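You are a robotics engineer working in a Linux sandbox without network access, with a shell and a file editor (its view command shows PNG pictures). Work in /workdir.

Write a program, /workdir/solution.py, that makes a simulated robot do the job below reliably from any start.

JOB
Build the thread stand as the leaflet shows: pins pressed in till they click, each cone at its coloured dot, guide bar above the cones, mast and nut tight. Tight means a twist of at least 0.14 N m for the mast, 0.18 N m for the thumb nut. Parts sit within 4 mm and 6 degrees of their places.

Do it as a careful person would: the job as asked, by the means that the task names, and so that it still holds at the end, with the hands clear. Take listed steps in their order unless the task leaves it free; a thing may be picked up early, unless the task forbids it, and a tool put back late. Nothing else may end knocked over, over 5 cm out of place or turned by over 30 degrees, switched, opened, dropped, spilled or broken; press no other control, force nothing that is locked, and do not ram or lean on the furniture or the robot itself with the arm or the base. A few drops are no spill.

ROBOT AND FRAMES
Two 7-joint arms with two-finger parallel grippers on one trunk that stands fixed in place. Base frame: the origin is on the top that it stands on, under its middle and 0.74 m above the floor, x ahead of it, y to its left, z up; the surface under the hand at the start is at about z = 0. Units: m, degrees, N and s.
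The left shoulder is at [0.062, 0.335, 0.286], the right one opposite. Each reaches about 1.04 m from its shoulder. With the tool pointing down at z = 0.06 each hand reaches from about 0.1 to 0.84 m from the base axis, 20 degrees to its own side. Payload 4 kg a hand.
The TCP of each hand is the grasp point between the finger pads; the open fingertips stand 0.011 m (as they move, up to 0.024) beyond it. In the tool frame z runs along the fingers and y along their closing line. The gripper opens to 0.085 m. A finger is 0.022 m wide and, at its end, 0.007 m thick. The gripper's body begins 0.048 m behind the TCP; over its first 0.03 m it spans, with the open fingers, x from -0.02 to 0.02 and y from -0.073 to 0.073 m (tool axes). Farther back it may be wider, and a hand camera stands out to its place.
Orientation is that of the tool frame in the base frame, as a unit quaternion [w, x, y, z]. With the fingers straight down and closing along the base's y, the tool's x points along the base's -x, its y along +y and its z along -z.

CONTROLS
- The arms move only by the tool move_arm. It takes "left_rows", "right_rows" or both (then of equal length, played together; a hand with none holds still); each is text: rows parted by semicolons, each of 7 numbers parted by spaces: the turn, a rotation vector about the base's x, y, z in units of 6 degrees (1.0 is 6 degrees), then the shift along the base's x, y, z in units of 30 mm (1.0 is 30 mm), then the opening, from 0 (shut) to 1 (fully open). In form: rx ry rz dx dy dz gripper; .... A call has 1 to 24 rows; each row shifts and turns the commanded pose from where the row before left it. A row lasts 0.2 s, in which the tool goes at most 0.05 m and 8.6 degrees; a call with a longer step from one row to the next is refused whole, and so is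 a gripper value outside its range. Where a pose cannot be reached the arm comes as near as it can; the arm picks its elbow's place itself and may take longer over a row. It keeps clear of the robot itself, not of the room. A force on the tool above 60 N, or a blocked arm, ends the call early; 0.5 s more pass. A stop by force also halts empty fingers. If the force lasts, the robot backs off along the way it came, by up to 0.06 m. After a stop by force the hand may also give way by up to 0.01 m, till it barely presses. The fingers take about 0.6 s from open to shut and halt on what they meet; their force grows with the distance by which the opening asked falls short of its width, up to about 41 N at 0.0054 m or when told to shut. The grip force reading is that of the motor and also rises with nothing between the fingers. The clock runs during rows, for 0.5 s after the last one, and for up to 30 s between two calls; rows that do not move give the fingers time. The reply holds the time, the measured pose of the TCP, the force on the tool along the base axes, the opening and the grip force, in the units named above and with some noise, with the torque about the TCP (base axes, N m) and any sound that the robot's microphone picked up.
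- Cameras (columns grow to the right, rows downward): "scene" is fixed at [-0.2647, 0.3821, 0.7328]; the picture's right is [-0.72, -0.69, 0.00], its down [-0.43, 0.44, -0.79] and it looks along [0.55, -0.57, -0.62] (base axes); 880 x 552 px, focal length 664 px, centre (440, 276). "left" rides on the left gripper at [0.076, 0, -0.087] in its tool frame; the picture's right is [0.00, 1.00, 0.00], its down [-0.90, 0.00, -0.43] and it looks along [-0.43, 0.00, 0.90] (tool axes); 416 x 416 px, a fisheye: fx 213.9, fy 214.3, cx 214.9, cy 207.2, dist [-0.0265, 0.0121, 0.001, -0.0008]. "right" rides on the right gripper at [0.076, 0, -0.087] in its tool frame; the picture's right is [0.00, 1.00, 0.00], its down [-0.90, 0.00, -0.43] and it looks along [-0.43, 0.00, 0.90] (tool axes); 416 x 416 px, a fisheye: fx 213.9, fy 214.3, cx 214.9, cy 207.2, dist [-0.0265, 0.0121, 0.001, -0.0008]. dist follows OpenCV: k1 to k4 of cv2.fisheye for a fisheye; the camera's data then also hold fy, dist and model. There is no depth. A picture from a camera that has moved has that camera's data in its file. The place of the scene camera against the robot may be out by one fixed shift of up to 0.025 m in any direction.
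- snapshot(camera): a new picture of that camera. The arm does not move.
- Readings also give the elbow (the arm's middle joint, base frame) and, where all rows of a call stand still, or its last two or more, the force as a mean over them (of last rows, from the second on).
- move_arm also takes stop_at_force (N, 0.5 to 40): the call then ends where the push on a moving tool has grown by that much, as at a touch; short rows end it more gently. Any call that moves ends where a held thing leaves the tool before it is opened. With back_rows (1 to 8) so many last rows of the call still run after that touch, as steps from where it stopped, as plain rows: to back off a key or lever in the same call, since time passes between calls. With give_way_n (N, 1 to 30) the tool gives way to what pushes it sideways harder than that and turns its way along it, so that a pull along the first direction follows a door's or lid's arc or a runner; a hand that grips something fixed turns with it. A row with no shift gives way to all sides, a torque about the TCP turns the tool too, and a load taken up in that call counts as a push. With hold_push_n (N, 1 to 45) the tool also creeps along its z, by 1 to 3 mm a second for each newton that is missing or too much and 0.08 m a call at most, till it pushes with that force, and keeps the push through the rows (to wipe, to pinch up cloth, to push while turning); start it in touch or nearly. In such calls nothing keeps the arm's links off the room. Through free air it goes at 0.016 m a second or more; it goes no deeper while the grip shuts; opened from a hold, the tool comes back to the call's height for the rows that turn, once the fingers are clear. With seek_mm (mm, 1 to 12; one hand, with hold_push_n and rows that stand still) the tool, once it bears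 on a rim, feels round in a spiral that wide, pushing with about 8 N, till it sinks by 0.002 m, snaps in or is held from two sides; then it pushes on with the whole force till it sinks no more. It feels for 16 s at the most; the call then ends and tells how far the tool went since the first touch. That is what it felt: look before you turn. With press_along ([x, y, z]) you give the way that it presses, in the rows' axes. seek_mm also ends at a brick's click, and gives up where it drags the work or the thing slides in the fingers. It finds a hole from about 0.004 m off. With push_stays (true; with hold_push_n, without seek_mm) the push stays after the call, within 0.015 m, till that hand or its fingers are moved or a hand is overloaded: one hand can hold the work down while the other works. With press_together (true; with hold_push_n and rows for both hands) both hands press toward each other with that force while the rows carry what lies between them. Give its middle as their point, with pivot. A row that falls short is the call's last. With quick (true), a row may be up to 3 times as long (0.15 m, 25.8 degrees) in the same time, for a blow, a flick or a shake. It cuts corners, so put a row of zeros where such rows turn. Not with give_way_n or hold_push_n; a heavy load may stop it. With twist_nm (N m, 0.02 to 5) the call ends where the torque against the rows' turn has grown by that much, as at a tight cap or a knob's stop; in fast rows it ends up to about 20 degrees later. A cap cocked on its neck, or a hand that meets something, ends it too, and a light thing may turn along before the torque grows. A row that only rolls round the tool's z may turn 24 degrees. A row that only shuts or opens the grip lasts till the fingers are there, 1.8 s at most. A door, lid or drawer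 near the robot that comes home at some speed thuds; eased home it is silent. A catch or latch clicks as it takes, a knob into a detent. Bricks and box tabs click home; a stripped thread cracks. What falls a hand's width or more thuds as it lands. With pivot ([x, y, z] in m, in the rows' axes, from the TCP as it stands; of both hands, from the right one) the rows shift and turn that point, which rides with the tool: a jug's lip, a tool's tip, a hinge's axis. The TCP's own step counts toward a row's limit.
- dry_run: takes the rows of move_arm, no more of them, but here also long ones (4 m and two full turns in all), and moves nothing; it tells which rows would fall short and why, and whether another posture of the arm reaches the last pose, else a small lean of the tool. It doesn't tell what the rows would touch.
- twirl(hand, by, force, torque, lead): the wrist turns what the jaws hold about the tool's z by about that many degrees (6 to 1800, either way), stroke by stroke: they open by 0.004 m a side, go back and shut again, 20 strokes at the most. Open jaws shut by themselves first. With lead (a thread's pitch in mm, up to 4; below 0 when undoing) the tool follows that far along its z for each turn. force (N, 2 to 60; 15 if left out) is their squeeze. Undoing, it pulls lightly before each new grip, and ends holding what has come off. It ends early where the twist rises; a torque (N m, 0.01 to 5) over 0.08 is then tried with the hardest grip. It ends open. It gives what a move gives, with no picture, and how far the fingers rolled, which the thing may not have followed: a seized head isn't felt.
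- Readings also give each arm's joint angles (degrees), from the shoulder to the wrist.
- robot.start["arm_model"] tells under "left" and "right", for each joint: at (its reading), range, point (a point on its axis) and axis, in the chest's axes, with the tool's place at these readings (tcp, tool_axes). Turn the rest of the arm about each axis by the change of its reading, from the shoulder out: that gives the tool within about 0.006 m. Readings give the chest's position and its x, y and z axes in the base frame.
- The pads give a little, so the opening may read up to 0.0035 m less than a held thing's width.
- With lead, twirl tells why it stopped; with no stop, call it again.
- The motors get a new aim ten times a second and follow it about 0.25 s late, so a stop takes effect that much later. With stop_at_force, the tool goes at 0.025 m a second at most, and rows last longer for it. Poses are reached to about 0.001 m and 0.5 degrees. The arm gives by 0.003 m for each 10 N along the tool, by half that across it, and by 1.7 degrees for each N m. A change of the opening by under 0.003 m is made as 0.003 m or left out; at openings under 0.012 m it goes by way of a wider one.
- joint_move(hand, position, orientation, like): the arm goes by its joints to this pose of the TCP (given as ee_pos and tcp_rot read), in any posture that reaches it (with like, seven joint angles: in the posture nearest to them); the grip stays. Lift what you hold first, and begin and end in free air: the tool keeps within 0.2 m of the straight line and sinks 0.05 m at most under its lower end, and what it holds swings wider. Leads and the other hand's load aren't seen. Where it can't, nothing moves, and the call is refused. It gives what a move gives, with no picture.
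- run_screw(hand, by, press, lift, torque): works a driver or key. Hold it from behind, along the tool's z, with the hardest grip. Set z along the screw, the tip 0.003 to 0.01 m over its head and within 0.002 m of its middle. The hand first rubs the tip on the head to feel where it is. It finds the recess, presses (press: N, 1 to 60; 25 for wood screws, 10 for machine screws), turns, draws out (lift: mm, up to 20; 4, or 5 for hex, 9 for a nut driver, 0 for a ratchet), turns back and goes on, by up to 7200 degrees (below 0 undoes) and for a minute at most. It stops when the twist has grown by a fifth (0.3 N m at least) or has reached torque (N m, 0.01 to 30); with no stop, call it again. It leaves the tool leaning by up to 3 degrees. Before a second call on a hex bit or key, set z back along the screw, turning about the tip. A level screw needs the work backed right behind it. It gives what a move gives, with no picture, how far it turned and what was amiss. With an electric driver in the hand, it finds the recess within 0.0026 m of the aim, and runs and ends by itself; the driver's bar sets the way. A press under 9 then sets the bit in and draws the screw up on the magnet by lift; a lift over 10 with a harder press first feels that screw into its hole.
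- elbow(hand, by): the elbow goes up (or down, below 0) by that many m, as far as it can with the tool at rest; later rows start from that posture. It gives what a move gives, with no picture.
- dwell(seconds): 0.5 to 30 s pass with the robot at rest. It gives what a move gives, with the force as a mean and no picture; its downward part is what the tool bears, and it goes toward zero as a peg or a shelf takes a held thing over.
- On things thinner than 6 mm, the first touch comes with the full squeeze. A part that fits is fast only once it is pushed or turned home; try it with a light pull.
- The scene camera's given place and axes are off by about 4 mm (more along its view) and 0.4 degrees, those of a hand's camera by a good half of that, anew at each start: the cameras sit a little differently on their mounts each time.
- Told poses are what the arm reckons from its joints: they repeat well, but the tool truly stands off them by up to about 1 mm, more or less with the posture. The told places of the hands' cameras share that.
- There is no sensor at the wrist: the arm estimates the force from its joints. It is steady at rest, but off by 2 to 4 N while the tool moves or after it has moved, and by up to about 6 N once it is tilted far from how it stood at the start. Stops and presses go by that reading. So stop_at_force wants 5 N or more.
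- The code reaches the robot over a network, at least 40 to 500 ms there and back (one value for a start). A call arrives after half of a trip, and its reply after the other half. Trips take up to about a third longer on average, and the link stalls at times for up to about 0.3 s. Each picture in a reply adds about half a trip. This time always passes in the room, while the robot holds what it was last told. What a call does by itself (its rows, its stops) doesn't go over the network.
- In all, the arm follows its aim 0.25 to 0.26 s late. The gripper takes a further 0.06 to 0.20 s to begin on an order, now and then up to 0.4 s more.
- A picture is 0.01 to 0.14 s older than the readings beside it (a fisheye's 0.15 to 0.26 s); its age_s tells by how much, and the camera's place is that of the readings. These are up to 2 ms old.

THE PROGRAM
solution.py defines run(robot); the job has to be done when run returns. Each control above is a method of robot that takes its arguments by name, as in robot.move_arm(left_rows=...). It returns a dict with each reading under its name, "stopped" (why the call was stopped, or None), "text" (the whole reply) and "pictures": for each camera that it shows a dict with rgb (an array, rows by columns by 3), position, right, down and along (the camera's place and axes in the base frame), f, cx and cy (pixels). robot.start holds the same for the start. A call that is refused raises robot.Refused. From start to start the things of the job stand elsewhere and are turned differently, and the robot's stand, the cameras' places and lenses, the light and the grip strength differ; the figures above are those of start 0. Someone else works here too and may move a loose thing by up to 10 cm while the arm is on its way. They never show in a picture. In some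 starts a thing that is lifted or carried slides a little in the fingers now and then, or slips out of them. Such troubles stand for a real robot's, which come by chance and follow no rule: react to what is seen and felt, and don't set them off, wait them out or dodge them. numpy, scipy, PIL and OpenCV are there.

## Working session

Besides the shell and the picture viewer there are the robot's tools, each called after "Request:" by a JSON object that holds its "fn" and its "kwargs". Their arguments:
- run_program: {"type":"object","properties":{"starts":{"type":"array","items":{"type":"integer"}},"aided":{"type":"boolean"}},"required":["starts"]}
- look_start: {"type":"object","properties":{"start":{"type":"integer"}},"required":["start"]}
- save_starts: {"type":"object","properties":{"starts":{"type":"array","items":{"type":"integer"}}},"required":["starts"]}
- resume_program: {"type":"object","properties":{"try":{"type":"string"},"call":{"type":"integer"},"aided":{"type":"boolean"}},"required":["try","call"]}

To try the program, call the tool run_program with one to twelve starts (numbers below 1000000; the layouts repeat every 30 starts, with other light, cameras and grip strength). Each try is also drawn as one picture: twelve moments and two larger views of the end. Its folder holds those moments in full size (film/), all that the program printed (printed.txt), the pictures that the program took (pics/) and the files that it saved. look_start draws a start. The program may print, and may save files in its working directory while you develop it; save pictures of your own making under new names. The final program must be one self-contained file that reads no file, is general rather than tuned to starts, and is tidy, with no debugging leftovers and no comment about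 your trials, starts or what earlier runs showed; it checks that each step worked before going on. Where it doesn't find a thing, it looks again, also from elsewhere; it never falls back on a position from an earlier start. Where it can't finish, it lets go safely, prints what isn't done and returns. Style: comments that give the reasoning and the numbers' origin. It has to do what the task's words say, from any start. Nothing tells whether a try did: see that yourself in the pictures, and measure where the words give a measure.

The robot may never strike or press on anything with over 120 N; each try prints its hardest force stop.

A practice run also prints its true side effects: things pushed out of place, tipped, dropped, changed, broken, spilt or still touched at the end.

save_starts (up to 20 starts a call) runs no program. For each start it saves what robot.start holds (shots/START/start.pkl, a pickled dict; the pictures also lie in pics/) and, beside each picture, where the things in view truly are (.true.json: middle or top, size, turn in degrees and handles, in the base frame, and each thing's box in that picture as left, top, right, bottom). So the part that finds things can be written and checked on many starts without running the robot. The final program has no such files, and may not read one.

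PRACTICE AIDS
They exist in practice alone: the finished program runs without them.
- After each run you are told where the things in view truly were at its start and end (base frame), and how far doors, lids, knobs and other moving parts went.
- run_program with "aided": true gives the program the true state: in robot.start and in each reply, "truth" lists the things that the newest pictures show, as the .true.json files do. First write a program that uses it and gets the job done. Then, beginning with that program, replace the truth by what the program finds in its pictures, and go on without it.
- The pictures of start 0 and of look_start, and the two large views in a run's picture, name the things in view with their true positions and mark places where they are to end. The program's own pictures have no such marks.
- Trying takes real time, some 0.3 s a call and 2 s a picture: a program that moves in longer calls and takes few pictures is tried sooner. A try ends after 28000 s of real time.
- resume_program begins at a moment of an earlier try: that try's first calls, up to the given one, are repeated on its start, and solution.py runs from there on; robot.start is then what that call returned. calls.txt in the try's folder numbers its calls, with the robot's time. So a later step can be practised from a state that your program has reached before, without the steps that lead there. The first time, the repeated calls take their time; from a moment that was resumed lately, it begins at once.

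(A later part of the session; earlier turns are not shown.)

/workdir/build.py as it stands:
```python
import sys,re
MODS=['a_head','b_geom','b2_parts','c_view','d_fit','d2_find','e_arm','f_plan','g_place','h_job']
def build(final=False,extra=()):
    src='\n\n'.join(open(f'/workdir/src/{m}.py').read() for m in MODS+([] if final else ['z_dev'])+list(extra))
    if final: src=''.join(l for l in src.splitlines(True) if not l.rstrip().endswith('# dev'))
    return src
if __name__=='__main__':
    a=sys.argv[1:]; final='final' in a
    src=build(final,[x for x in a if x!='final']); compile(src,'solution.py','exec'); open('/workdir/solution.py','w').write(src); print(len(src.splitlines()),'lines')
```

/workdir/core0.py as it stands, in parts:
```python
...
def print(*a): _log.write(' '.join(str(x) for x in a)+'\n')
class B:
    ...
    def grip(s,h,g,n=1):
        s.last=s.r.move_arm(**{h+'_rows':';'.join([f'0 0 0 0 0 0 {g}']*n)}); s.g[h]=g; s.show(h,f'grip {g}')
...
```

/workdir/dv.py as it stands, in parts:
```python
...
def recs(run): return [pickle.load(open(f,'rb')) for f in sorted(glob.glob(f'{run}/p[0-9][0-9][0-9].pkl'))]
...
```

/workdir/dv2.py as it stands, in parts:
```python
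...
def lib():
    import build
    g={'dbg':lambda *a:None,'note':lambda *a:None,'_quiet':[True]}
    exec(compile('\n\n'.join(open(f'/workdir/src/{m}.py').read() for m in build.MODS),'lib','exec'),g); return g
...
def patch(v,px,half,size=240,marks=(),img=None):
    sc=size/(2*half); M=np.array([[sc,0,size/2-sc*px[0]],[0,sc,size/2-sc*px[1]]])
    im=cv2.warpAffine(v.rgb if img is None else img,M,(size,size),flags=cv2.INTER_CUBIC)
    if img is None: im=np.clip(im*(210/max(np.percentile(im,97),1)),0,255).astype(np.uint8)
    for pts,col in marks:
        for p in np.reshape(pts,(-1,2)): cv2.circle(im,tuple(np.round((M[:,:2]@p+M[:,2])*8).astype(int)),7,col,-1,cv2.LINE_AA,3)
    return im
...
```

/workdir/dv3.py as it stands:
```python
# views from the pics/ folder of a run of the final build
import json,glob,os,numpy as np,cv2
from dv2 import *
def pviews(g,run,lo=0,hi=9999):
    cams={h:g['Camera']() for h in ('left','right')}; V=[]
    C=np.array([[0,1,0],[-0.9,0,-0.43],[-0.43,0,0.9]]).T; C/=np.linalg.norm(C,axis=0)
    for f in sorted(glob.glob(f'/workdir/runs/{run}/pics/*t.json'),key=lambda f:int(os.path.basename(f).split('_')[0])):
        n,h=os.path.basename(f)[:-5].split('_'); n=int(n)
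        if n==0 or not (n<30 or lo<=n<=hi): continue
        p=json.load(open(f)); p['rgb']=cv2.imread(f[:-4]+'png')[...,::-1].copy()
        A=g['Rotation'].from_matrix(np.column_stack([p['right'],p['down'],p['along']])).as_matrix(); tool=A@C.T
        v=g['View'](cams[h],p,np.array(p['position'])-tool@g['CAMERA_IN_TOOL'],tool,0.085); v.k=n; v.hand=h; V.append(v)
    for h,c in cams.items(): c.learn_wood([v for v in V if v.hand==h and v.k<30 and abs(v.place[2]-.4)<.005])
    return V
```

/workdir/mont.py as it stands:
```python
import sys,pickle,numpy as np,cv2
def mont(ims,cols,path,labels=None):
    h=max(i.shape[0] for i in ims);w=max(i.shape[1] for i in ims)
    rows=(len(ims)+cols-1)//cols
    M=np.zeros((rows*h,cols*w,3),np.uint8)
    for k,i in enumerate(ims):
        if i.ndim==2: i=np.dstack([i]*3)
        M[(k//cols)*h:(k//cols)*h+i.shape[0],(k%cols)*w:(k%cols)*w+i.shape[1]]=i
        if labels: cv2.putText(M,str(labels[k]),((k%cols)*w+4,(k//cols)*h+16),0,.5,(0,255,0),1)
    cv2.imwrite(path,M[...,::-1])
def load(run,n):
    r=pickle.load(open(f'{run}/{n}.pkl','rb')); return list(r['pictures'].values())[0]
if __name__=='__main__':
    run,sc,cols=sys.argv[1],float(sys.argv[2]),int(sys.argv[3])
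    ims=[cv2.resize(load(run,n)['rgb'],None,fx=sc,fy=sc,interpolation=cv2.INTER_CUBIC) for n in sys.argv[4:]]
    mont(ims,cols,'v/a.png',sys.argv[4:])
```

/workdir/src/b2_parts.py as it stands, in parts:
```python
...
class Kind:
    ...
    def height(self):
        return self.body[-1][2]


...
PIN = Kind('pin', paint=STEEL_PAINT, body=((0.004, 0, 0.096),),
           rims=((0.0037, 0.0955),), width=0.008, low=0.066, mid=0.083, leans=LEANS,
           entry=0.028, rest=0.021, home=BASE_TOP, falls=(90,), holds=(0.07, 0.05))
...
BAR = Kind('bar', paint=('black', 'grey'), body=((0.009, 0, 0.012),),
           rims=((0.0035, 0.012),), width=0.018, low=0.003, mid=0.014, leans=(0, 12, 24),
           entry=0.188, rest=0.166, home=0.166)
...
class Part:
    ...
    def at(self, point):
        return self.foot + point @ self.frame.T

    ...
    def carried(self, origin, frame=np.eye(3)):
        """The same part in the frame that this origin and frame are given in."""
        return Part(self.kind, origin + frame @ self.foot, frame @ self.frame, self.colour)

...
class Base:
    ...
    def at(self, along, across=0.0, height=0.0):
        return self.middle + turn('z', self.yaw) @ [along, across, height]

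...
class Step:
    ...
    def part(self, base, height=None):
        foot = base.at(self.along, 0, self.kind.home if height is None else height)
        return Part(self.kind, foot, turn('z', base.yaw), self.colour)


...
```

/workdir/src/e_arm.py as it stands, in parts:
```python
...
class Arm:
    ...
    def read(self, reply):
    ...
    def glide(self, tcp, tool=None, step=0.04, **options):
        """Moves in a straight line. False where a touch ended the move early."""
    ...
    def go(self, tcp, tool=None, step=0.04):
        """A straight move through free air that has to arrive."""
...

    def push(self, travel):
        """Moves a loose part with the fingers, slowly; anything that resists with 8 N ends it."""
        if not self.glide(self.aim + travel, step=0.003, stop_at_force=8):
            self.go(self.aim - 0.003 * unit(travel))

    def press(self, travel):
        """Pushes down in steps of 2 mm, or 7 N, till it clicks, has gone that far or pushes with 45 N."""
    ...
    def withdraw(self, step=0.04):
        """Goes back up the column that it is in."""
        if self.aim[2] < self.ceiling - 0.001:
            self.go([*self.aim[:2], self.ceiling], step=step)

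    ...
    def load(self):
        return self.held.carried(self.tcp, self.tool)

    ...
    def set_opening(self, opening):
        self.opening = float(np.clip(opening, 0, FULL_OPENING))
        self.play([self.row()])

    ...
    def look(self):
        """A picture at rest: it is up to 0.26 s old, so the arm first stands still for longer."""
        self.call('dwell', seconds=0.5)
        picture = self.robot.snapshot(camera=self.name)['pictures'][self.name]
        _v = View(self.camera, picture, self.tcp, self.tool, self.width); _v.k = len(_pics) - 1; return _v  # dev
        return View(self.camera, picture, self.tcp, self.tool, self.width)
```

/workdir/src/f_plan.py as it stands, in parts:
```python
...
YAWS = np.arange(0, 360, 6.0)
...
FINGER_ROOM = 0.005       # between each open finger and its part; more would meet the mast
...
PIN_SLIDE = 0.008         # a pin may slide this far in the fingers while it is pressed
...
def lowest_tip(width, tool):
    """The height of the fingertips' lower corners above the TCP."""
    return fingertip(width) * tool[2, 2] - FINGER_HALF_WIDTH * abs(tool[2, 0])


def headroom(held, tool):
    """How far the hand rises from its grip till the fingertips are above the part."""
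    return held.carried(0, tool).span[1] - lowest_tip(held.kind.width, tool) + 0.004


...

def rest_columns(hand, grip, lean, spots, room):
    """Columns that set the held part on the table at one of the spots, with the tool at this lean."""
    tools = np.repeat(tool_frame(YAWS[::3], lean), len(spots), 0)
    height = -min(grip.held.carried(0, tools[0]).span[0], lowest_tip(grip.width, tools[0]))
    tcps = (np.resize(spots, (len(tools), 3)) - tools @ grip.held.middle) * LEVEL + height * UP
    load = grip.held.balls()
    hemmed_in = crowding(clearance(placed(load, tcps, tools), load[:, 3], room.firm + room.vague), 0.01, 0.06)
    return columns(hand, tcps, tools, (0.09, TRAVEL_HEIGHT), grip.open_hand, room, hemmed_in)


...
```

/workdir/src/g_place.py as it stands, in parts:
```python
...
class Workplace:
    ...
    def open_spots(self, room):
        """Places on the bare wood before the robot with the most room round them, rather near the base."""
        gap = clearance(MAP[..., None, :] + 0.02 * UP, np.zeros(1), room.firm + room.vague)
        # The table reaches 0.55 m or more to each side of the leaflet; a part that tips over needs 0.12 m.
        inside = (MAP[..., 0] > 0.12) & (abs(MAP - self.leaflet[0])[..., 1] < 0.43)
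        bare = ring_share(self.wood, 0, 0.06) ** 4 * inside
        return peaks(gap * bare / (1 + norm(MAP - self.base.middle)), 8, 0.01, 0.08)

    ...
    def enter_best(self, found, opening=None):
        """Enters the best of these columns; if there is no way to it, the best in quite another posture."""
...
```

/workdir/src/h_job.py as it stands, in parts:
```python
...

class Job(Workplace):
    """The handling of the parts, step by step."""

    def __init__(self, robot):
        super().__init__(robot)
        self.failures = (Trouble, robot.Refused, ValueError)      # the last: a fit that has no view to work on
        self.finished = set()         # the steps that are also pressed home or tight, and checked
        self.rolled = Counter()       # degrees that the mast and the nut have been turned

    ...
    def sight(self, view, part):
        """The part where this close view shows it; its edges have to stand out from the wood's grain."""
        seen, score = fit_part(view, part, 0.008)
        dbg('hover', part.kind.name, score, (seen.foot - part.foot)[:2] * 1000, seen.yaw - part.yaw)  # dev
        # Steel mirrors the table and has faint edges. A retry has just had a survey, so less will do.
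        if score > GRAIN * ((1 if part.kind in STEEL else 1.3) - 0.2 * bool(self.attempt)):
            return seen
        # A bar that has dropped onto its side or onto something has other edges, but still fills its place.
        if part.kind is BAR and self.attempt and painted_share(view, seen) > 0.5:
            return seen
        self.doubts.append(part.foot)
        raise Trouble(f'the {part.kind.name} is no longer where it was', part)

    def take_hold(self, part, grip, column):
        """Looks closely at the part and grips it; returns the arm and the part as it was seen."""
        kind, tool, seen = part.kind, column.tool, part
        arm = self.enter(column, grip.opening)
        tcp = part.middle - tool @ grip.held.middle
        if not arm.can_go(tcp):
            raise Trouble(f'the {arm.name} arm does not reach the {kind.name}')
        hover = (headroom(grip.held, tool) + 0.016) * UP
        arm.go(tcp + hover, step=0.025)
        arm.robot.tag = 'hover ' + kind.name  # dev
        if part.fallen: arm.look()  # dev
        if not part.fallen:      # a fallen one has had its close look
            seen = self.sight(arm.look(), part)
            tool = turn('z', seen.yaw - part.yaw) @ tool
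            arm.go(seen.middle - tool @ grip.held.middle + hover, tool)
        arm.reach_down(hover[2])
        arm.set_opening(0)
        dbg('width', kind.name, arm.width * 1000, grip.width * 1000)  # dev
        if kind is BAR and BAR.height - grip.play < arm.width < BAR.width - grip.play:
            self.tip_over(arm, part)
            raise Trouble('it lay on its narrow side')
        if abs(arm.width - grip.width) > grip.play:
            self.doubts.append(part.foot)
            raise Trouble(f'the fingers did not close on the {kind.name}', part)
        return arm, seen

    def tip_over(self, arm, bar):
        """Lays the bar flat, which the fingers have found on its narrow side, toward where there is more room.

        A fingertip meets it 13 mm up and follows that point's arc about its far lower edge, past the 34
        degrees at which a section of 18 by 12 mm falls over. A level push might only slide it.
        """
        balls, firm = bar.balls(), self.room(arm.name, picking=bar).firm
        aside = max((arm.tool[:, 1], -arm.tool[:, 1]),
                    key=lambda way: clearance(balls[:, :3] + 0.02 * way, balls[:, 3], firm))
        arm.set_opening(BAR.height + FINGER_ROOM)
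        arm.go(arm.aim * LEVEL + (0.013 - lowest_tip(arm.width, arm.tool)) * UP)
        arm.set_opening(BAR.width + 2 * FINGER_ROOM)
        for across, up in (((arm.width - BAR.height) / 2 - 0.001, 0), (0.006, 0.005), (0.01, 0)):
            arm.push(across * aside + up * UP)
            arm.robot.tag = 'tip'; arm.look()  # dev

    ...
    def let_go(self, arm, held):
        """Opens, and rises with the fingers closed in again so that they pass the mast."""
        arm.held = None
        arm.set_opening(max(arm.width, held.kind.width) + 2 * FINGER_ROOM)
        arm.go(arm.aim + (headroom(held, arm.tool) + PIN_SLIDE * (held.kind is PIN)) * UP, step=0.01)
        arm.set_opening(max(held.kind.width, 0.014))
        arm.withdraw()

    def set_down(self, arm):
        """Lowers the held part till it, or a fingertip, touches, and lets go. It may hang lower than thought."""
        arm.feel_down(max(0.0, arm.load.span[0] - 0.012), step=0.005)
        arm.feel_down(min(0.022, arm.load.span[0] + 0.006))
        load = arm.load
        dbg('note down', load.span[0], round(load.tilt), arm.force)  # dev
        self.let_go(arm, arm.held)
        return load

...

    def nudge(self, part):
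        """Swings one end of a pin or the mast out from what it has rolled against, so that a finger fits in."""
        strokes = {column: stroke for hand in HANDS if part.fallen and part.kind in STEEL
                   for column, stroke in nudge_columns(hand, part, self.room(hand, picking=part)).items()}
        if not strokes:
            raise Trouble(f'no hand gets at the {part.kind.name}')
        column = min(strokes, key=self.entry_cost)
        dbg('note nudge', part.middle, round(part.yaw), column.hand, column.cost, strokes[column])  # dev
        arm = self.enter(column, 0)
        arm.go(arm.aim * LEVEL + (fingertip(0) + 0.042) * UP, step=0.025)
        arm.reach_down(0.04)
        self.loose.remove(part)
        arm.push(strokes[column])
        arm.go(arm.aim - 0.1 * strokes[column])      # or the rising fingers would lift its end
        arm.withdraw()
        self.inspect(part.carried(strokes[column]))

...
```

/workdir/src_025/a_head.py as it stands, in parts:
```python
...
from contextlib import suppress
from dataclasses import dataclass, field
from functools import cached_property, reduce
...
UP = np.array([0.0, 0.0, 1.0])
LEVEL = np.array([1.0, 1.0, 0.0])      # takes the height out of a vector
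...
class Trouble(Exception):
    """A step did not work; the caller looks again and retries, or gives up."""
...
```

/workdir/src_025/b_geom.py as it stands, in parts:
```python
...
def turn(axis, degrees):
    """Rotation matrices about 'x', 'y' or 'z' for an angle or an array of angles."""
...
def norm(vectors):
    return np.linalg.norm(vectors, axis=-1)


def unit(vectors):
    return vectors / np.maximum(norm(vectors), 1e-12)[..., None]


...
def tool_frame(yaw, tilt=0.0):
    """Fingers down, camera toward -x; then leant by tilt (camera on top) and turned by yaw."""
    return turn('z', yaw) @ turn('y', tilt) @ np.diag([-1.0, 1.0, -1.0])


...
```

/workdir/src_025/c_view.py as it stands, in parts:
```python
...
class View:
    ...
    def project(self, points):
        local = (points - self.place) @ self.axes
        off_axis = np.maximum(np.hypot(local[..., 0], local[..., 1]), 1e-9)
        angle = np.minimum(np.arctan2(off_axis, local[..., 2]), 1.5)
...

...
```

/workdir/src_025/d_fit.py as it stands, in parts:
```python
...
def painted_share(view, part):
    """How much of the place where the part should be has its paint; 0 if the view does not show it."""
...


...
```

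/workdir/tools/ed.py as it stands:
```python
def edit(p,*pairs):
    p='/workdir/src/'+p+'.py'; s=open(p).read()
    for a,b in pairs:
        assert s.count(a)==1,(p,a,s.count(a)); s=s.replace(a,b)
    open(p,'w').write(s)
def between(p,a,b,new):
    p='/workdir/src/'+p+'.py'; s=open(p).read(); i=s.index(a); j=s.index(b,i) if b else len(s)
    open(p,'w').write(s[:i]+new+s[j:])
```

```bash
cd /workdir && python3 st.py '026_*' | cut -c1-170; grep -n -A14 -m1 '^width' runs/026_start104/log.txt | sed 's/J=\[[^]]*\]//' | cut -c1-230; python3 - <<'EOF'
import sys; sys.path.insert(0,'/workdir')
import dv
R=dv.recs('runs/026_start104'); ks=[]
for k,r in enumerate(R):
    if r['tag'] in ('tip','hover bar'):
        ks.append(k); print(k,r['tag'],[(t['centre'],t.get('turn',t.get('yaw_deg'))) for t in r['truth'] or [] if 'bar' in t['name']])
    if len(ks)==8: break
import os; os.system('python3 dv.py runs/026_start104 0.75 4 '+' '.join(map(str,ks)))
EOF
```

```text
026_start104 
   bar: #  TROUBLE resumed
   bar: #29 p008 note relay bar 143 right lean 0 0 upright 0 to [0.4161 0.0329 0.2477]
   bar: #51 p012 TROUBLE it lay on its narrow side
   bar: #79 p021 note relay bar 151 right lean 0 0 upright 0 to [ 0.3089 -0.6081  0.2477]
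   bar: #101 p025 TROUBLE it lay on its narrow side
   bar: #129 p034 note relay bar 154 left lean 0 0 upright 0 to [ 0.1149 -0.0979  0.2477]
   bar: #150 p038 TROUBLE it lay on its narrow side
   bar: #182 p047 note relay bar 183 left lean 12 12 upright 12 to [0.4253 0.07   0.2495]
   bar: #203 p051 TROUBLE it lay on its narrow side
   bar: #232 p060 note relay bar 204 left lean -12 -12 upright -12 to [0.3545 0.2177 0.2495]
   bar: #253 p064 TROUBLE it lay on its narrow side
126:width bar 12.0 18.0
127-  #40 move_arm {right_rows: 1x[0.00000 0.00000 0.00000 0.00000 0.00000 0.00000 0.20000]} | t=1574.7 p=[0.4495, -0.3884, 0.0302] F=[-3.3, 1.0, -1.0] w=0.0177 g=0.0  stop=None []
128-  #41 move_arm {right_rows: 1x[0.00000 0.00000 0.00000 0.00000 0.00000 0.26814 0.20000]} | t=1575.7 p=[0.4493, -0.3881, 0.0379] F=[-2.0, 0.7, -1.6] w=0.0177 g=0.0  stop=None []
129-  #42 move_arm {right_rows: 1x[0.00000 0.00000 0.00000 0.00000 0.00000 0.00000 0.32941]} | t=1576.9 p=[0.4497, -0.3881, 0.0382] F=[-2.0, 0.7, -1.4] w=0.0285 g=0.0  stop=None []
130-  #43 move_arm {right_rows: 3x[0.00000 0.00000 0.00000 -0.07806 -0.01988 -0.00010 0.32941], stop_at_force: 8} | t=1578.3 p=[0.4423, -0.3901, 0.0376] F=[-3.0, 1.8, -1.8] w=0.0285 g=0.0  stop=None []
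131-  #45 snap p010 right tip real=154
132-  #46 move_arm {right_rows: 3x[0.00000 0.00000 0.00000 -0.06460 -0.01646 0.05547 0.32941], stop_at_force: 8} | t=1581.6 p=[0.437, -0.3917, 0.0429] F=[-1.8, 0.1, 0.6] w=0.0285 g=0.1  stop=None []
133-  #48 snap p011 right tip real=157
134-  #49 move_arm {right_rows: 4x[0.00000 0.00000 0.00000 -0.08075 -0.02057 -0.00010 0.32941], stop_at_force: 8} | t=1585.0 p=[0.4274, -0.3941, 0.0436] F=[-1.9, -0.6, 0.0] w=0.0285 g=0.0  stop=None []
135-  #51 snap p012 right tip real=161
136-TROUBLE it lay on its narrow side
137-  #52 snap p013 right trouble real=161
138-  #53 move_arm {right_rows: 6x[0.00000 0.00000 0.00000 0.00000 0.00000 1.13880 0.32941]} | t=1589.4 p=[0.4272, -0.3938, 0.2486] F=[-0.2, -0.3, 0.7] w=0.0285 g=0.0  stop=None []
139-  #54 move_arm {right_rows: 1x[0.00000 0.00000 0.00000 0.00000 0.00000 0.00000 1.00000]} | t=1591.0 p=[0.4271, -0.3941, 0.2487] F=[-0.1, -0.2, 0.6] w=0.0852 g=0.1  stop=None []
140-  #55 joint_move {hand: right, position: [0.1646, -0.5141, 0.313], orientation: [0.0, 0.866, -0.5, 0.0], like: [-60.4, -12.9, -0.0, 116.4, -0.0, 76.5, 0.4]} | t=1597.7 p=[0.1646, -0.5142, 0.3132] F=[-1.0, 1.1, 1.6] w=0.0852 g=
9 hover bar [([0.417, -0.271, 0.009], None)]
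10 tip [([0.419, -0.27, 0.009], None)]
11 tip [([0.418, -0.27, 0.009], None)]
12 tip [([0.418, -0.27, 0.009], None)]
22 hover bar [([0.418, -0.27, 0.009], None)]
23 tip [([0.42, -0.27, 0.009], None)]
24 tip [([0.419, -0.27, 0.009], None)]
25 tip [([0.419, -0.27, 0.009], None)]
```

View /workdir/v/a.png

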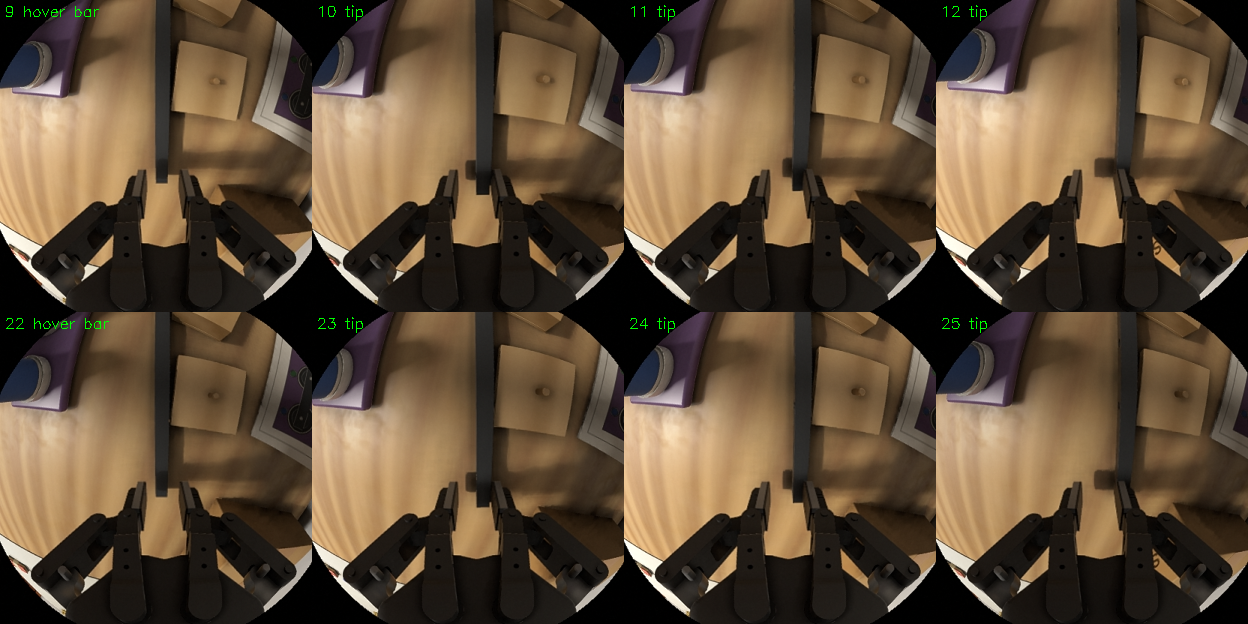

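```bash
cd /workdir && cat /tmp/ed.py | tail -5; cat > /tmp/e10.py <<'EOF'
import sys,re; sys.path.insert(0,'/tmp')
from ed import *
p='/workdir/src/h_job.py'; s=open(p).read()
a=s.index("    def tip_over(self"); b=s.index("    def set_down(self, arm):")
s=s[:a]+'''    def lift(self, arm, part, grip, column):
        """Notes how the gripped part sits in the fingers, and lifts it."""
        # The pads centre the part between them and turn it parallel to them; the rest stays as it was.
        frame = turn('y', grip.lean - np.degrees(np.arcsin(arm.tool[2, 0]))) @ grip.held.frame
        middle = (part.middle - arm.tcp) @ arm.tool * [1, 0, 1]
        arm.held = Part(part.kind, middle - frame[:, 2] * part.kind.height / 2, frame, part.colour)
        arm.source = part, column
        arm.go(arm.aim + 0.03 * UP, step=0.008)
        arm.withdraw(step=0.02)

    def pick(self, part, grip, column):
        try:
            arm, seen = self.take_hold(part, grip, column)
        finally:
            # If this fails, the part's place counts as unknown, so that it gets a close look.
            self.loose.remove(part)
        self.lift(arm, seen, grip, column)
        return arm

    def let_go(self, arm, held):
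        """Opens, slides off upward in the pads' plane, and rises with the fingers closed in to pass the mast."""
        arm.held = None
        arm.set_opening(max(arm.width, held.kind.width) + 2 * FINGER_ROOM)
        way = UP - arm.tool[:, 1] * arm.tool[2, 1]
        arm.go(arm.aim + (headroom(held, arm.tool) + PIN_SLIDE * (held.kind is PIN)) * way / way[2], step=0.01)
        arm.set_opening(max(held.kind.width, 0.014))
        arm.withdraw()

'''+s[b:]
open(p,'w').write(s)
edit('h_job',
("            self.tip_over(arm, part)\n","            self.lay_flat(arm, seen, grip, column)\n"),
("""        # A bar that has dropped onto its side or onto something has other edges, but still fills its place.
        if part.kind is BAR and self.attempt and painted_share(view, seen) > 0.5:
            return seen
""","""        # A bar that has dropped onto its side or onto something has other edges: the fingers will tell.
        if part.kind is BAR and self.attempt:
            return part
"""),
("    def nudge(self, part):",
'''    def lay_flat(self, arm, bar, grip, column):
        """Takes the bar, which the fingers have found on its narrow side, by its upper third to an open spot.

        There it is set down rolled by 45 degrees: a section of 18 by 12 mm falls over from 34 on.
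        """
        arm.set_opening(BAR.height + FINGER_ROOM)
        arm.go(arm.aim * LEVEL + (BAR.width * 2 / 3 - lowest_tip(BAR.height, arm.tool)) * UP)
        arm.set_opening(0)
        self.lift(arm, bar, grip, column)
        room = self.room(arm.name, picking=bar)
        spots = self.open_spots(room)
        self.enter_best([put for roll in (45, -45) for put in
                         rest_columns(arm.name, replace(grip, held=arm.held), grip.lean, spots, room, roll)])
        self.set_down(arm)

    def nudge(self, part):'''),
("""        arm.push(strokes[column])
""","""        arm.glide(arm.aim + strokes[column], step=0.003, stop_at_force=8)
"""))
edit('e_arm',('''    def push(self, travel):
        """Moves a loose part with the fingers, slowly; anything that resists with 8 N ends it."""
        if not self.glide(self.aim + travel, step=0.003, stop_at_force=8):
            self.go(self.aim - 0.003 * unit(travel))

''',''))
edit('a_head',("import dataclass, field","import dataclass, field, replace"))
edit('f_plan',
("""def rest_columns(hand, grip, lean, spots, room):
    \"\"\"Columns that set the held part on the table at one of the spots, with the tool at this lean.\"\"\"
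    tools = np.repeat(tool_frame(YAWS[::3], lean), len(spots), 0)
""","""def rest_columns(hand, grip, lean, spots, room, roll=0.0):
    \"\"\"Columns that set the held part on the table at one of the spots, with the tool at this lean and roll.\"\"\"
    tools = np.repeat(turn('z', YAWS[::3]) @ turn('x', roll) @ tool_frame(0, lean), len(spots), 0)
"""))
# the bar leaves the loose parts before it is laid flat
edit('h_job',
("""        if kind is BAR and BAR.height - grip.play < arm.width < BAR.width - grip.play:
            self.lay_flat(arm, seen, grip, column)
            raise Trouble('it lay on its narrow side')
        if abs(arm.width - grip.width) > grip.play:
""","""        if abs(arm.width - grip.width) > grip.play and not edgewise(part, arm.width):
"""),
("""        self.lift(arm, seen, grip, column)
        return arm
""","""        if edgewise(part, arm.width):
            self.lay_flat(arm, seen, grip, column)
            raise Trouble('it lay on its narrow side and has been turned over')
        self.lift(arm, seen, grip, column)
        return arm
"""),
("""class Job(Workplace):""",'''def edgewise(part, width):
    """Whether fingers that have closed to this width hold the bar across its height."""
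    return part.kind is BAR and -0.004 < width - BAR.height < 0.002


class Job(Workplace):'''),
("arm.set_opening(max(arm.width, held.kind.width) + 2 * FINGER_ROOM)\n        way",
 "arm.set_opening(arm.width + FINGER_ROOM if edgewise(held, arm.width)      # the lower finger is near the table\n                        else max(arm.width, held.kind.width) + 2 * FINGER_ROOM)\n        way"))
EOF
python3 /tmp/e10.py; python3 build.py x_resume
```

```text
        assert s.count(a)==1,(p,a,s.count(a)); s=s.replace(a,b)
    open(p,'w').write(s)
def between(p,a,b,new):
    p='/workdir/src/'+p+'.py'; s=open(p).read(); i=s.index(a); j=s.index(b,i) if b else len(s)
    open(p,'w').write(s[:i]+new+s[j:])
2502 lines
```

Request:
{"fn": "resume_program", "kwargs": {"try": "025_start104", "call": 714, "aided": true}}

```text
start 104: the program ran to its end; ended at 2100 s after 204 calls; force stops 0; side effects: none; picture: runs/027_start104/film.png
truly, at the start (base frame, m): thread stand base middle [0.295, -0.185, 0.015], turned -90.0 degrees; cone seat middle [0.152, -0.09, 0.007], turned -94.0 degrees; thread cone middle [0.441, -0.548, 0.031], turned -57.0 degrees; spool cap middle [0.105, 0.068, 0.008], turned -131.0 degrees; cone seat middle [0.244, 0.106, 0.007], turned 23.0 degrees; thread cone middle [0.169, -0.327, 0.031], turned 130.0 degrees; spool cap middle [0.099, 0.134, 0.008], turned 92.0 degrees; cone seat middle [0.075, -0.08, 0.007], turned -53.0 degrees; thread cone middle [0.271, -0.421, 0.031], turned 1.0 degrees; spool cap middle [0.421, 0.043, 0.008], turned 64.0 degrees; cone seat middle [0.226, 0.019, 0.007], turned 95.0 degrees; thread cone middle [0.436, -0.397, 0.031], turned 114.0 degrees; spool cap middle [0.163, -0.235, 0.008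], turned -35.0 degrees; guide bar middle [0.382, -0.27, 0.006], turned -90.0 degrees; mast middle [0.467, -0.297, 0.098], turned -174.0 degrees; spool pin middle [0.47, -0.062, 0.053], turned 169.0 degrees
truly, at the end (base frame, m): thread stand base middle [0.295, -0.185, 0.015], turned -90.0 degrees; cone seat middle [0.294, -0.063, 0.023], turned -58.0 degrees; thread cone middle [0.294, -0.063, 0.06], turned -4.0 degrees; spool cap middle [0.295, -0.237, 0.099], turned -159.0 degrees; cone seat middle [0.295, -0.237, 0.023], turned 71.0 degrees; thread cone middle [0.294, -0.134, 0.06], turned -170.0 degrees; spool cap middle [0.294, -0.063, 0.099], turned 80.0 degrees; cone seat middle [0.294, -0.307, 0.023], turned -94.0 degrees; thread cone middle [0.296, -0.237, 0.06], turned -65.0 degrees; spool cap middle [0.295, -0.133, 0.099], turned 29.0 degrees; cone seat middle [0.294, -0.133, 0.023], turned 47.0 degrees; thread cone middle [0.295, -0.308, 0.06], turned 150.0 degrees; spool cap middle [0.295, -0.308, 0.099], turned -16.0 degrees; guide bar middle [0.294, -0.186, 0.172], turned -90.0 degrees; mast middle [0.295, -0.185, 0.102], turned -118.0 degrees; thumb nut middle [0.295, -0.185, 0.186], turned -80.0 degrees
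bar: resumed
bar: it lay on its narrow side and has been turned over
```

```bash
cd /workdir && python3 st.py '027_*' | cut -c1-170; grep -E '^(width|hover|plan|bar )' runs/027_start104/log.txt | cut -c1-120; grep -B2 -A4 'note down' runs/027_start104/log.txt | sed 's/J=\[[^]]*\]//; s/{.*}//' | cut -c1-200; python3 - <<'EOF'
import sys; sys.path.insert(0,'/workdir')
import dv
R=dv.recs('runs/027_start104'); ks=[]
for k,r in enumerate(R):
    if r['tag'] in ('trouble','hover bar'):
        ks.append(k); print(k,r['tag'],[t for t in r['truth'] or [] if 'bar' in t['name']])
import os; os.system('python3 dv.py runs/027_start104 0.75 4 '+' '.join(map(str,ks+[len(R)-1])))
EOF
echo '["025_start97",8,1,[0.13,0.21,0.2]]' > resume.json
```

```text
027_start104 
   bar: #  TROUBLE resumed
   bar: #29 p008 note relay bar 137 right lean 0 0 upright 0 to [ 0.3109 -0.6381  0.2477]
   bar: #49 p009 note down -0.0004 45 [-3.   1.9  1.4]
   bar: #53 p009 TROUBLE it lay on its narrow side and has been turned over
   bar: #123 p025 note skew -0.4187
   nut: #203 p036 note skew 0.0
bar 0.839208 [ 0.382 -0.27   0.   ] 90.0
bar 0.7570357 [ 0.418 -0.27   0.   ] 104.0
hover bar 0.2232 [ 2.4455 -2.075 ] -0.0307
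width bar 12.0 18.0
bar 0.6343197 [ 0.316 -0.458  0.   ] -0.5
plan 76.2496 right 16.1181 [ 0.316 -0.458  0.   ] 12 12
hover bar 0.4607 [-1.5841  0.3335] -0.1037
width bar 18.0 18.0
plan 19.7286 right 8.247 [0.394 0.136 0.   ] 0 0
hover nut 0.4305 [ 0.6455 -1.5332] 0.0
width nut 27.6 27.0
  #48 move_arm  | t=1598.3 p=[0.192, -0.4716, 0.0306] F=[-3.7, 2.9, 2.2] w=0.012 g=31.3  stop=stopped in row 8 (right hand): the force on the tool changed by as much as was asked; the commanded pose n
  #49 move_arm  | t=1599.7 p=[0.192, -0.4719, 0.0306] F=[-3.0, 1.9, 1.4] w=0.012 g=30.9  stop=stopped in row 3 (right hand): the force on the tool changed by as much as was asked; the commanded pose n
note down -0.0004 45 [-3.   1.9  1.4]
  #50 move_arm  | t=1601.0 p=[0.192, -0.4718, 0.0305] F=[-2.9, 2.2, 0.7] w=0.0165 g=0.0  stop=None []
  #51 move_arm  | t=1602.2 p=[0.1918, -0.4834, 0.0415] F=[-0.4, 3.7, 0.3] w=0.0165 g=0.1  stop=None []
  #52 move_arm  | t=1603.2 p=[0.1918, -0.4833, 0.0414] F=[-0.4, 3.7, 0.2] w=0.0165 g=0.0  stop=None []
  #53 move_arm  | t=1605.4 p=[0.1914, -0.4835, 0.2502] F=[-2.9, 0.4, 2.7] w=0.0165 g=0.1  stop=None []
0 trouble [{'name': 'guide bar', 'centre': [0.417, -0.271, 0.009], 'size': [0.276, 0.018, 0.012], 'yaw': -76.0, 'tilt': 90, 'foot_top_z': [0.0, 0.018]}]
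9 hover bar [{'name': 'guide bar', 'centre': [0.417, -0.271, 0.009], 'size': [0.276, 0.018, 0.012], 'yaw': -76.0, 'tilt': 90, 'foot_top_z': [0.0, 0.018]}]
10 trouble [{'name': 'guide bar', 'centre': [0.314, -0.458, 0.006], 'size': [0.276, 0.018, 0.012], 'yaw': 179.0, 'tilt': 180, 'foot_top_z': [0.0, 0.012]}]
19 hover bar [{'name': 'guide bar', 'centre': [0.314, -0.458, 0.006], 'size': [0.276, 0.018, 0.012], 'yaw': 179.0, 'tilt': 180, 'foot_top_z': [0.0, 0.012]}]
```

View /workdir/v/a.png

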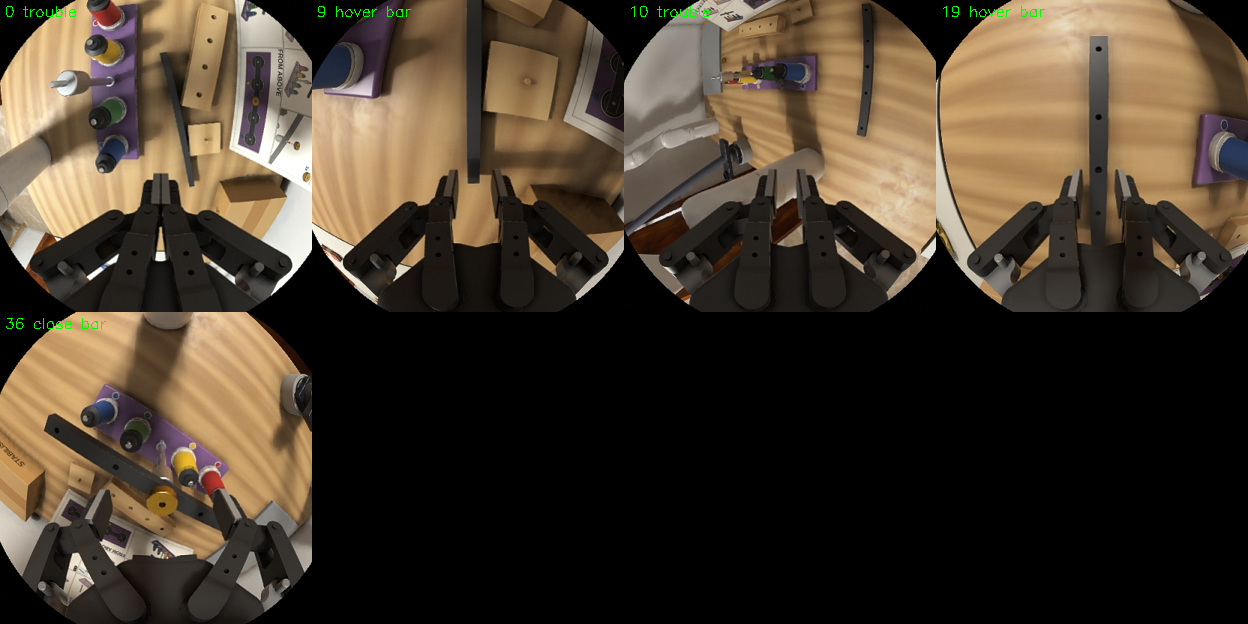

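Request:
{"fn": "resume_program", "kwargs": {"try": "025_start97", "call": 432, "aided": true}}

```text
start 97: the program ran to its end; ended at 1296 s after 140 calls; force stops 0; side effects: none; picture: runs/028_start97/film.png
truly, at the start (base frame, m): thread stand base middle [0.178, 0.008, 0.015], turned -94.0 degrees; cone seat middle [0.157, 0.257, 0.007], turned -27.0 degrees; thread cone middle [0.31, -0.412, 0.031], turned -23.0 degrees; spool cap middle [0.289, -0.05, 0.008], turned 96.0 degrees; cone seat middle [0.443, 0.286, 0.007], turned 54.0 degrees; thread cone middle [0.314, -0.16, 0.031], turned 77.0 degrees; spool cap middle [0.182, 0.319, 0.008], turned -179.0 degrees; cone seat middle [0.318, 0.142, 0.007], turned -27.0 degrees; thread cone middle [0.317, -0.252, 0.031], turned 176.0 degrees; spool cap middle [0.457, 0.186, 0.008], turned -96.0 degrees; cone seat middle [0.369, 0.311, 0.007], turned 4.0 degrees; thread cone middle [0.196, -0.25, 0.031], turned -69.0 degrees; spool cap middle [0.251, 0.229, 0.008], turned 130.0 degrees; guide bar middle [0.373, -0.055, 0.006], turned 89.0 degrees; mast middle [0.451, -0.173, 0.098], turned -176.0 degrees; spool pin middle [0.443, 0.099, 0.053], turned 176.0 degrees
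truly, at the end (base frame, m): 
seat at socket 4: resumed
```

```bash
cd /workdir && python3 st.py '028_*' | cut -c1-170; python3 - <<'EOF'
import sys; sys.path.insert(0,'/workdir')
from dv3 import *
g=lib()
R=dv.recs('runs/028_start97')
print([(t['centre'],t.get('tilt')) for t in R[-1]['truth'] if 'seat' in t['name']],R[-1]['tag'])
ims=[]
for run in ('027_start104','024_start103','024_start112','024_start92'):
    v=load(g,run,'hover bar')[-1]; b=[p for p in v.loose if p.kind.name=='bar'][0]
    ims.append(patch(v,v.project(b.at(np.array([0,0,.012]))),24,240))
mont(ims,4,'v/a.png',['under','top','top','top'])
EOF
echo '["025_start99",19,"skew",[0,0,0]]' > resume.json; tail -3 runs/025_start99/calls.txt
```

```text
028_start97 
   seat at 4: #  TROUBLE resumed
   seat at 4: #39 p011 note inspect seat 0.094522774 [0.1558 0.1396 0.0613] 90 130
   seat at 4: #50 p014 note inspect seat 0.7024333 [0.1236 0.1584 0.024 ] 90 21
   seat at 4: #50 p014 note relay seat 274 right lean -10 65 upright 80 to [0.1789 0.4166 0.2399]
   seat at 4: #66 p015 note down 0.0008 15 [-0.7  0.   2.1]
   seat at 4: #82 p018 note inspect seat 0.675051 [0.1636 0.4281 0.0065] 0 0
   seat at 4: 5 touches 26.7 26.6 26.3 25.1 22.1
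[] done seat
852 1786.4 s dwell
853 1786.8 s snapshot
854 1791.7 s joint_move
```

View /workdir/v/a.png

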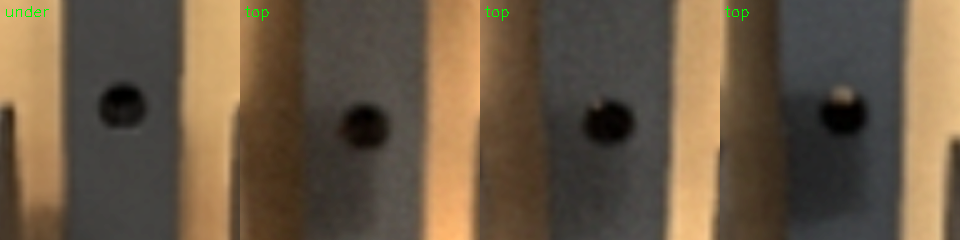

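Request:
{"fn": "resume_program", "kwargs": {"try": "025_start99", "call": 858, "aided": true}}

```text
refused: call: 1 to 854 in that try
```

```bash
cd /workdir && grep -E '^(width|hover|plan|touch|base fit|shown|early)' runs/028_start97/log.txt | cut -c1-120; grep -A1 -B3 '^touch' runs/028_start97/log.txt | tail -12 | sed 's/{.*}//' | cut -c1-190; python3 - <<'EOF'
import sys; sys.path.insert(0,'/workdir')
from dv3 import *
R=dv.recs('runs/028_start97')
for k,r in enumerate(R[-5:]): print(r['tag'],[(t['name'],t['centre'],t.get('tilt')) for t in r['truth'] if 'seat' in t['name'] or 'base' in t['name'] or 'pin' in t['name']])
f=sorted(glob.glob('runs/028_start97/film/*'))
ims=[r['pic']['rgb'] for r in R[-4:]]+[cv2.resize(cv2.imread(x)[...,::-1][180:480,380:680],(416,416),interpolation=cv2.INTER_CUBIC) for x in f[-2:]]
mont(ims,3,'v/a.png',[r['tag'] for r in R[-4:]]+[os.path.basename(x) for x in f[-2:]])
EOF
```

```text
base fit 0.462 [-0.2179  0.2179] -0.1338
width seat 48.0 48.0
plan 85.8449 right 8.8302 [0.1636 0.4281 0.    ] 36 36
hover seat 0.5216 [ 0.896  -0.4887] 0.0
width seat 47.7 47.0
base fit 0.455 [ 0.    -0.197] -0.1209
base fit 0.4583 [ 0.3471 -0.1735] 0.0533
touch seat [ 0.4065  0.0428 26.6962] [-1.1  1.9  0.9] False
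touch seat [ 1.0565  0.0428 26.5962] [-0.9  2.2  0.2] False
touch seat [ 0.1065 -0.7572 26.2962] [-0.8  0.8 -0.5] False
touch seat [ 0.1648 -0.0533 25.0983] [-0.8  1.6 -0.1] False
touch seat [ 1.0148 -0.6033 22.0983] [-0.9  0.2  0.9] False
shown seat [0.96]
--
  #125 move_arm  | t=1275.1 p=[0.1757, -0.1147, 0.0569] F=[-1.4, 0.2, -1.4] w=0.0471 g=29.1 J=[3.1, 46.0, -37.0, 127.4, -3.3, 36.6, 130.7] stop=None []
  #126 move_arm  | t=1276.6 p=[0.1759, -0.1153, 0.0526] F=[-1.6, 1.3, -0.1] w=0.0471 g=29.9 J=[3.2, 46.7, -36.7, 127.5, -2.9, 35.9, 130.7] stop=stopped in row 4 (right hand): the force on th
  #127 move_arm  | t=1278.0 p=[0.1754, -0.1149, 0.0512] F=[-0.8, 1.6, -0.1] w=0.0471 g=29.3 J=[3.3, 46.9, -36.7, 127.6, -2.8, 35.7, 130.6] stop=stopped in row 3 (right hand): the force on th
touch seat [ 0.1648 -0.0533 25.0983] [-0.8  1.6 -0.1] False
  #128 move_arm  | t=1278.9 p=[0.1748, -0.115, 0.056] F=[-0.4, 1.6, -1.0] w=0.0471 g=29.5 J=[3.0, 46.2, -37.1, 127.6, -3.1, 36.4, 130.5] stop=None []
--
  #131 move_arm  | t=1281.8 p=[0.1742, -0.1142, 0.0556] F=[-0.1, 1.3, -0.8] w=0.0471 g=29.0 J=[3.2, 46.3, -37.1, 127.6, -3.1, 36.2, 130.4] stop=None []
  #132 move_arm  | t=1283.5 p=[0.1754, -0.1152, 0.0482] F=[-0.5, 0.1, 1.1] w=0.0471 g=29.6 J=[3.4, 47.4, -36.5, 127.6, -2.4, 35.2, 130.5] stop=stopped in row 5 (right hand): the force on the
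  #133 move_arm  | t=1284.8 p=[0.1755, -0.1152, 0.0482] F=[-0.9, 0.2, 0.9] w=0.0471 g=29.9 J=[3.3, 47.5, -36.6, 127.6, -2.4, 35.2, 130.4] stop=stopped in row 3 (right hand): the force on the
touch seat [ 1.0148 -0.6033 22.0983] [-0.9  0.2  0.9] False
  #134 move_arm  | t=1285.9 p=[0.1746, -0.1144, 0.0482] F=[-0.2, -0.1, 0.6] w=0.0573 g=0.1 J=[3.5, 47.5, -36.6, 127.7, -2.4, 35.1, 130.3] stop=None []
close seat [('thread stand base', [0.178, 0.008, 0.015], 0), ('cone seat', [0.164, 0.428, 0.007], 180), ('cone seat', [0.182, 0.061, 0.023], 0), ('cone seat', [0.173, -0.044, 0.023], 0), ('cone seat', [0.187, 0.131, 0.023], 0), ('spool pin', [0.168, -0.113, 0.064], 1)]
hover seat [('thread stand base', [0.178, 0.008, 0.015], 0), ('cone seat', [0.164, 0.428, 0.007], 180), ('cone seat', [0.182, 0.061, 0.023], 0), ('cone seat', [0.173, -0.044, 0.023], 0), ('cone seat', [0.187, 0.131, 0.023], 0), ('spool pin', [0.168, -0.113, 0.064], 1)]
high seat [('thread stand base', [0.178, 0.008, 0.015], 0), ('cone seat', [0.167, -0.112, 0.226], 180), ('cone seat', [0.182, 0.061, 0.023], 0), ('cone seat', [0.173, -0.044, 0.023], 0), ('cone seat', [0.187, 0.131, 0.023], 0), ('spool pin', [0.168, -0.113, 0.064], 1)]
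over seat [('thread stand base', [0.178, 0.008, 0.015], 0), ('cone seat', [0.167, -0.113, 0.178], 180), ('cone seat', [0.182, 0.061, 0.023], 0), ('cone seat', [0.173, -0.044, 0.023], 0), ('cone seat', [0.187, 0.131, 0.023], 0), ('spool pin', [0.168, -0.113, 0.064], 1)]
done seat []
```

View /workdir/v/a.png

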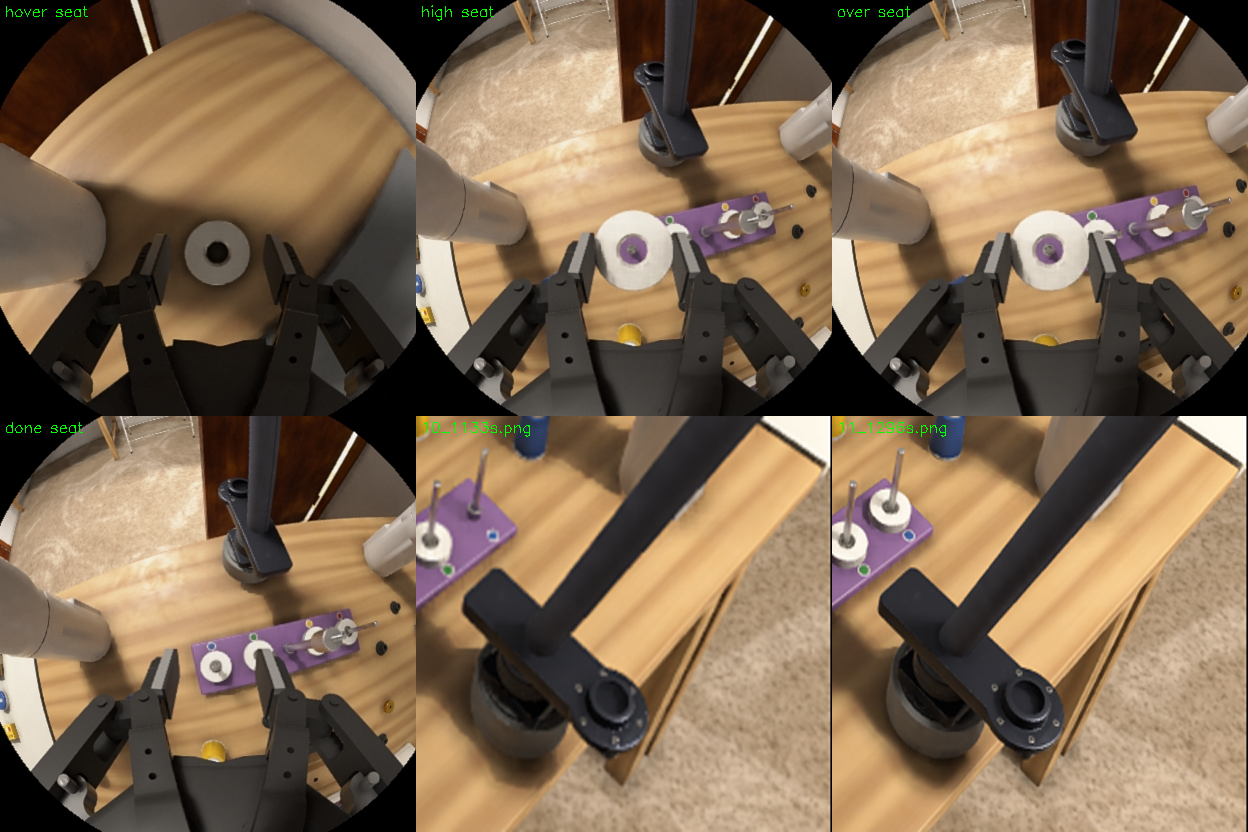

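Request:
{"fn": "resume_program", "kwargs": {"try": "025_start99", "call": 854, "aided": true}}

```text
start 99: the program ran to its end; ended at 1843 s after 10 calls; force stops 0; side effects: none; picture: runs/029_start99/film.png
truly, at the start (base frame, m): thread stand base middle [0.297, -0.188, 0.015], turned -89.0 degrees; cone seat middle [0.113, 0.106, 0.007], turned -146.0 degrees; thread cone middle [0.368, -0.486, 0.031], turned 91.0 degrees; spool cap middle [0.101, -0.025, 0.008], turned -144.0 degrees; cone seat middle [0.237, 0.092, 0.007], turned -103.0 degrees; thread cone middle [0.303, -0.387, 0.031], turned -88.0 degrees; spool cap middle [0.421, 0.043, 0.008], turned -139.0 degrees; cone seat middle [0.264, 0.016, 0.007], turned -154.0 degrees; thread cone middle [0.434, -0.443, 0.031], turned -118.0 degrees; spool cap middle [0.189, -0.271, 0.008], turned -149.0 degrees; cone seat middle [0.196, -0.146, 0.007], turned 25.0 degrees; thread cone middle [0.183, -0.5, 0.031], turned -53.0 degrees; spool cap middle [0.319, 0.126, 0.008], turned 53.0 degrees; guide bar middle [0.382, -0.27, 0.006], turned -90.0 degrees; mast middle [0.459, -0.325, 0.098], turned -179.0 degrees; spool pin middle [0.453, -0.083, 0.053], turned 174.0 degrees
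truly, at the end (base frame, m): thread stand base middle [0.297, -0.189, 0.015], turned -89.0 degrees; cone seat middle [0.299, -0.241, 0.023], turned -120.0 degrees; thread cone middle [0.296, -0.067, 0.06], turned 130.0 degrees; spool cap middle [0.295, -0.066, 0.099], turned 175.0 degrees; cone seat middle [0.297, -0.137, 0.023], turned 167.0 degrees; thread cone middle [0.295, -0.137, 0.06], turned 16.0 degrees; spool cap middle [0.422, 0.044, 0.008], turned -140.0 degrees; cone seat middle [0.296, -0.066, 0.023], turned -159.0 degrees; thread cone middle [0.298, -0.241, 0.06], turned -45.0 degrees; spool cap middle [0.297, -0.31, 0.114], turned -152.0 degrees; cone seat middle [0.298, -0.311, 0.023], turned -162.0 degrees; thread cone middle [0.3, -0.311, 0.06], turned -46.0 degrees; spool cap middle [0.298, -0.241, 0.099], turned 54.0 degrees; guide bar middle [0.298, -0.189, 0.172], turned -88.0 degrees; mast middle [0.297, -0.189, 0.102], turned -116.0 degrees; spool pin middle [0.298, -0.241, 0.064], turned 170.0 degrees
```

```bash
cd /workdir && python3 - <<'EOF'
import sys; sys.path.insert(0,'/workdir')
from dv3 import *
g=lib(); ims=[];lab=[]; top=np.array([0,0,.013])
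def add(v,p,l):
    ims.append(patch(v,v.project(p),0.03*214/np.linalg.norm(p-v.place),200)); lab.append(l)
for v in load(g,'028_start97','(close|hover|high|over) seat')[-6:]:
    add(v,v.held.carried(v.tcp,v.tool).at(top) if v.held else np.array([0.164,0.428,.013]),'180 '+v.tag)
for run in ('024_start103','024_start112','024_start92'):
    for v in load(g,run,'high seat')[:2]: add(v,v.held.carried(v.tcp,v.tool).at(top),'0 high')
job=None
for v in pviews(g,'025_start97',400,1100):
    if v.k in (544,617,698,757,849,999): add(v,np.array([0.124,0.158,0.024]),'rim')
mont(ims,6,'v/a.png',lab)
EOF
```

```text
(no output)
```

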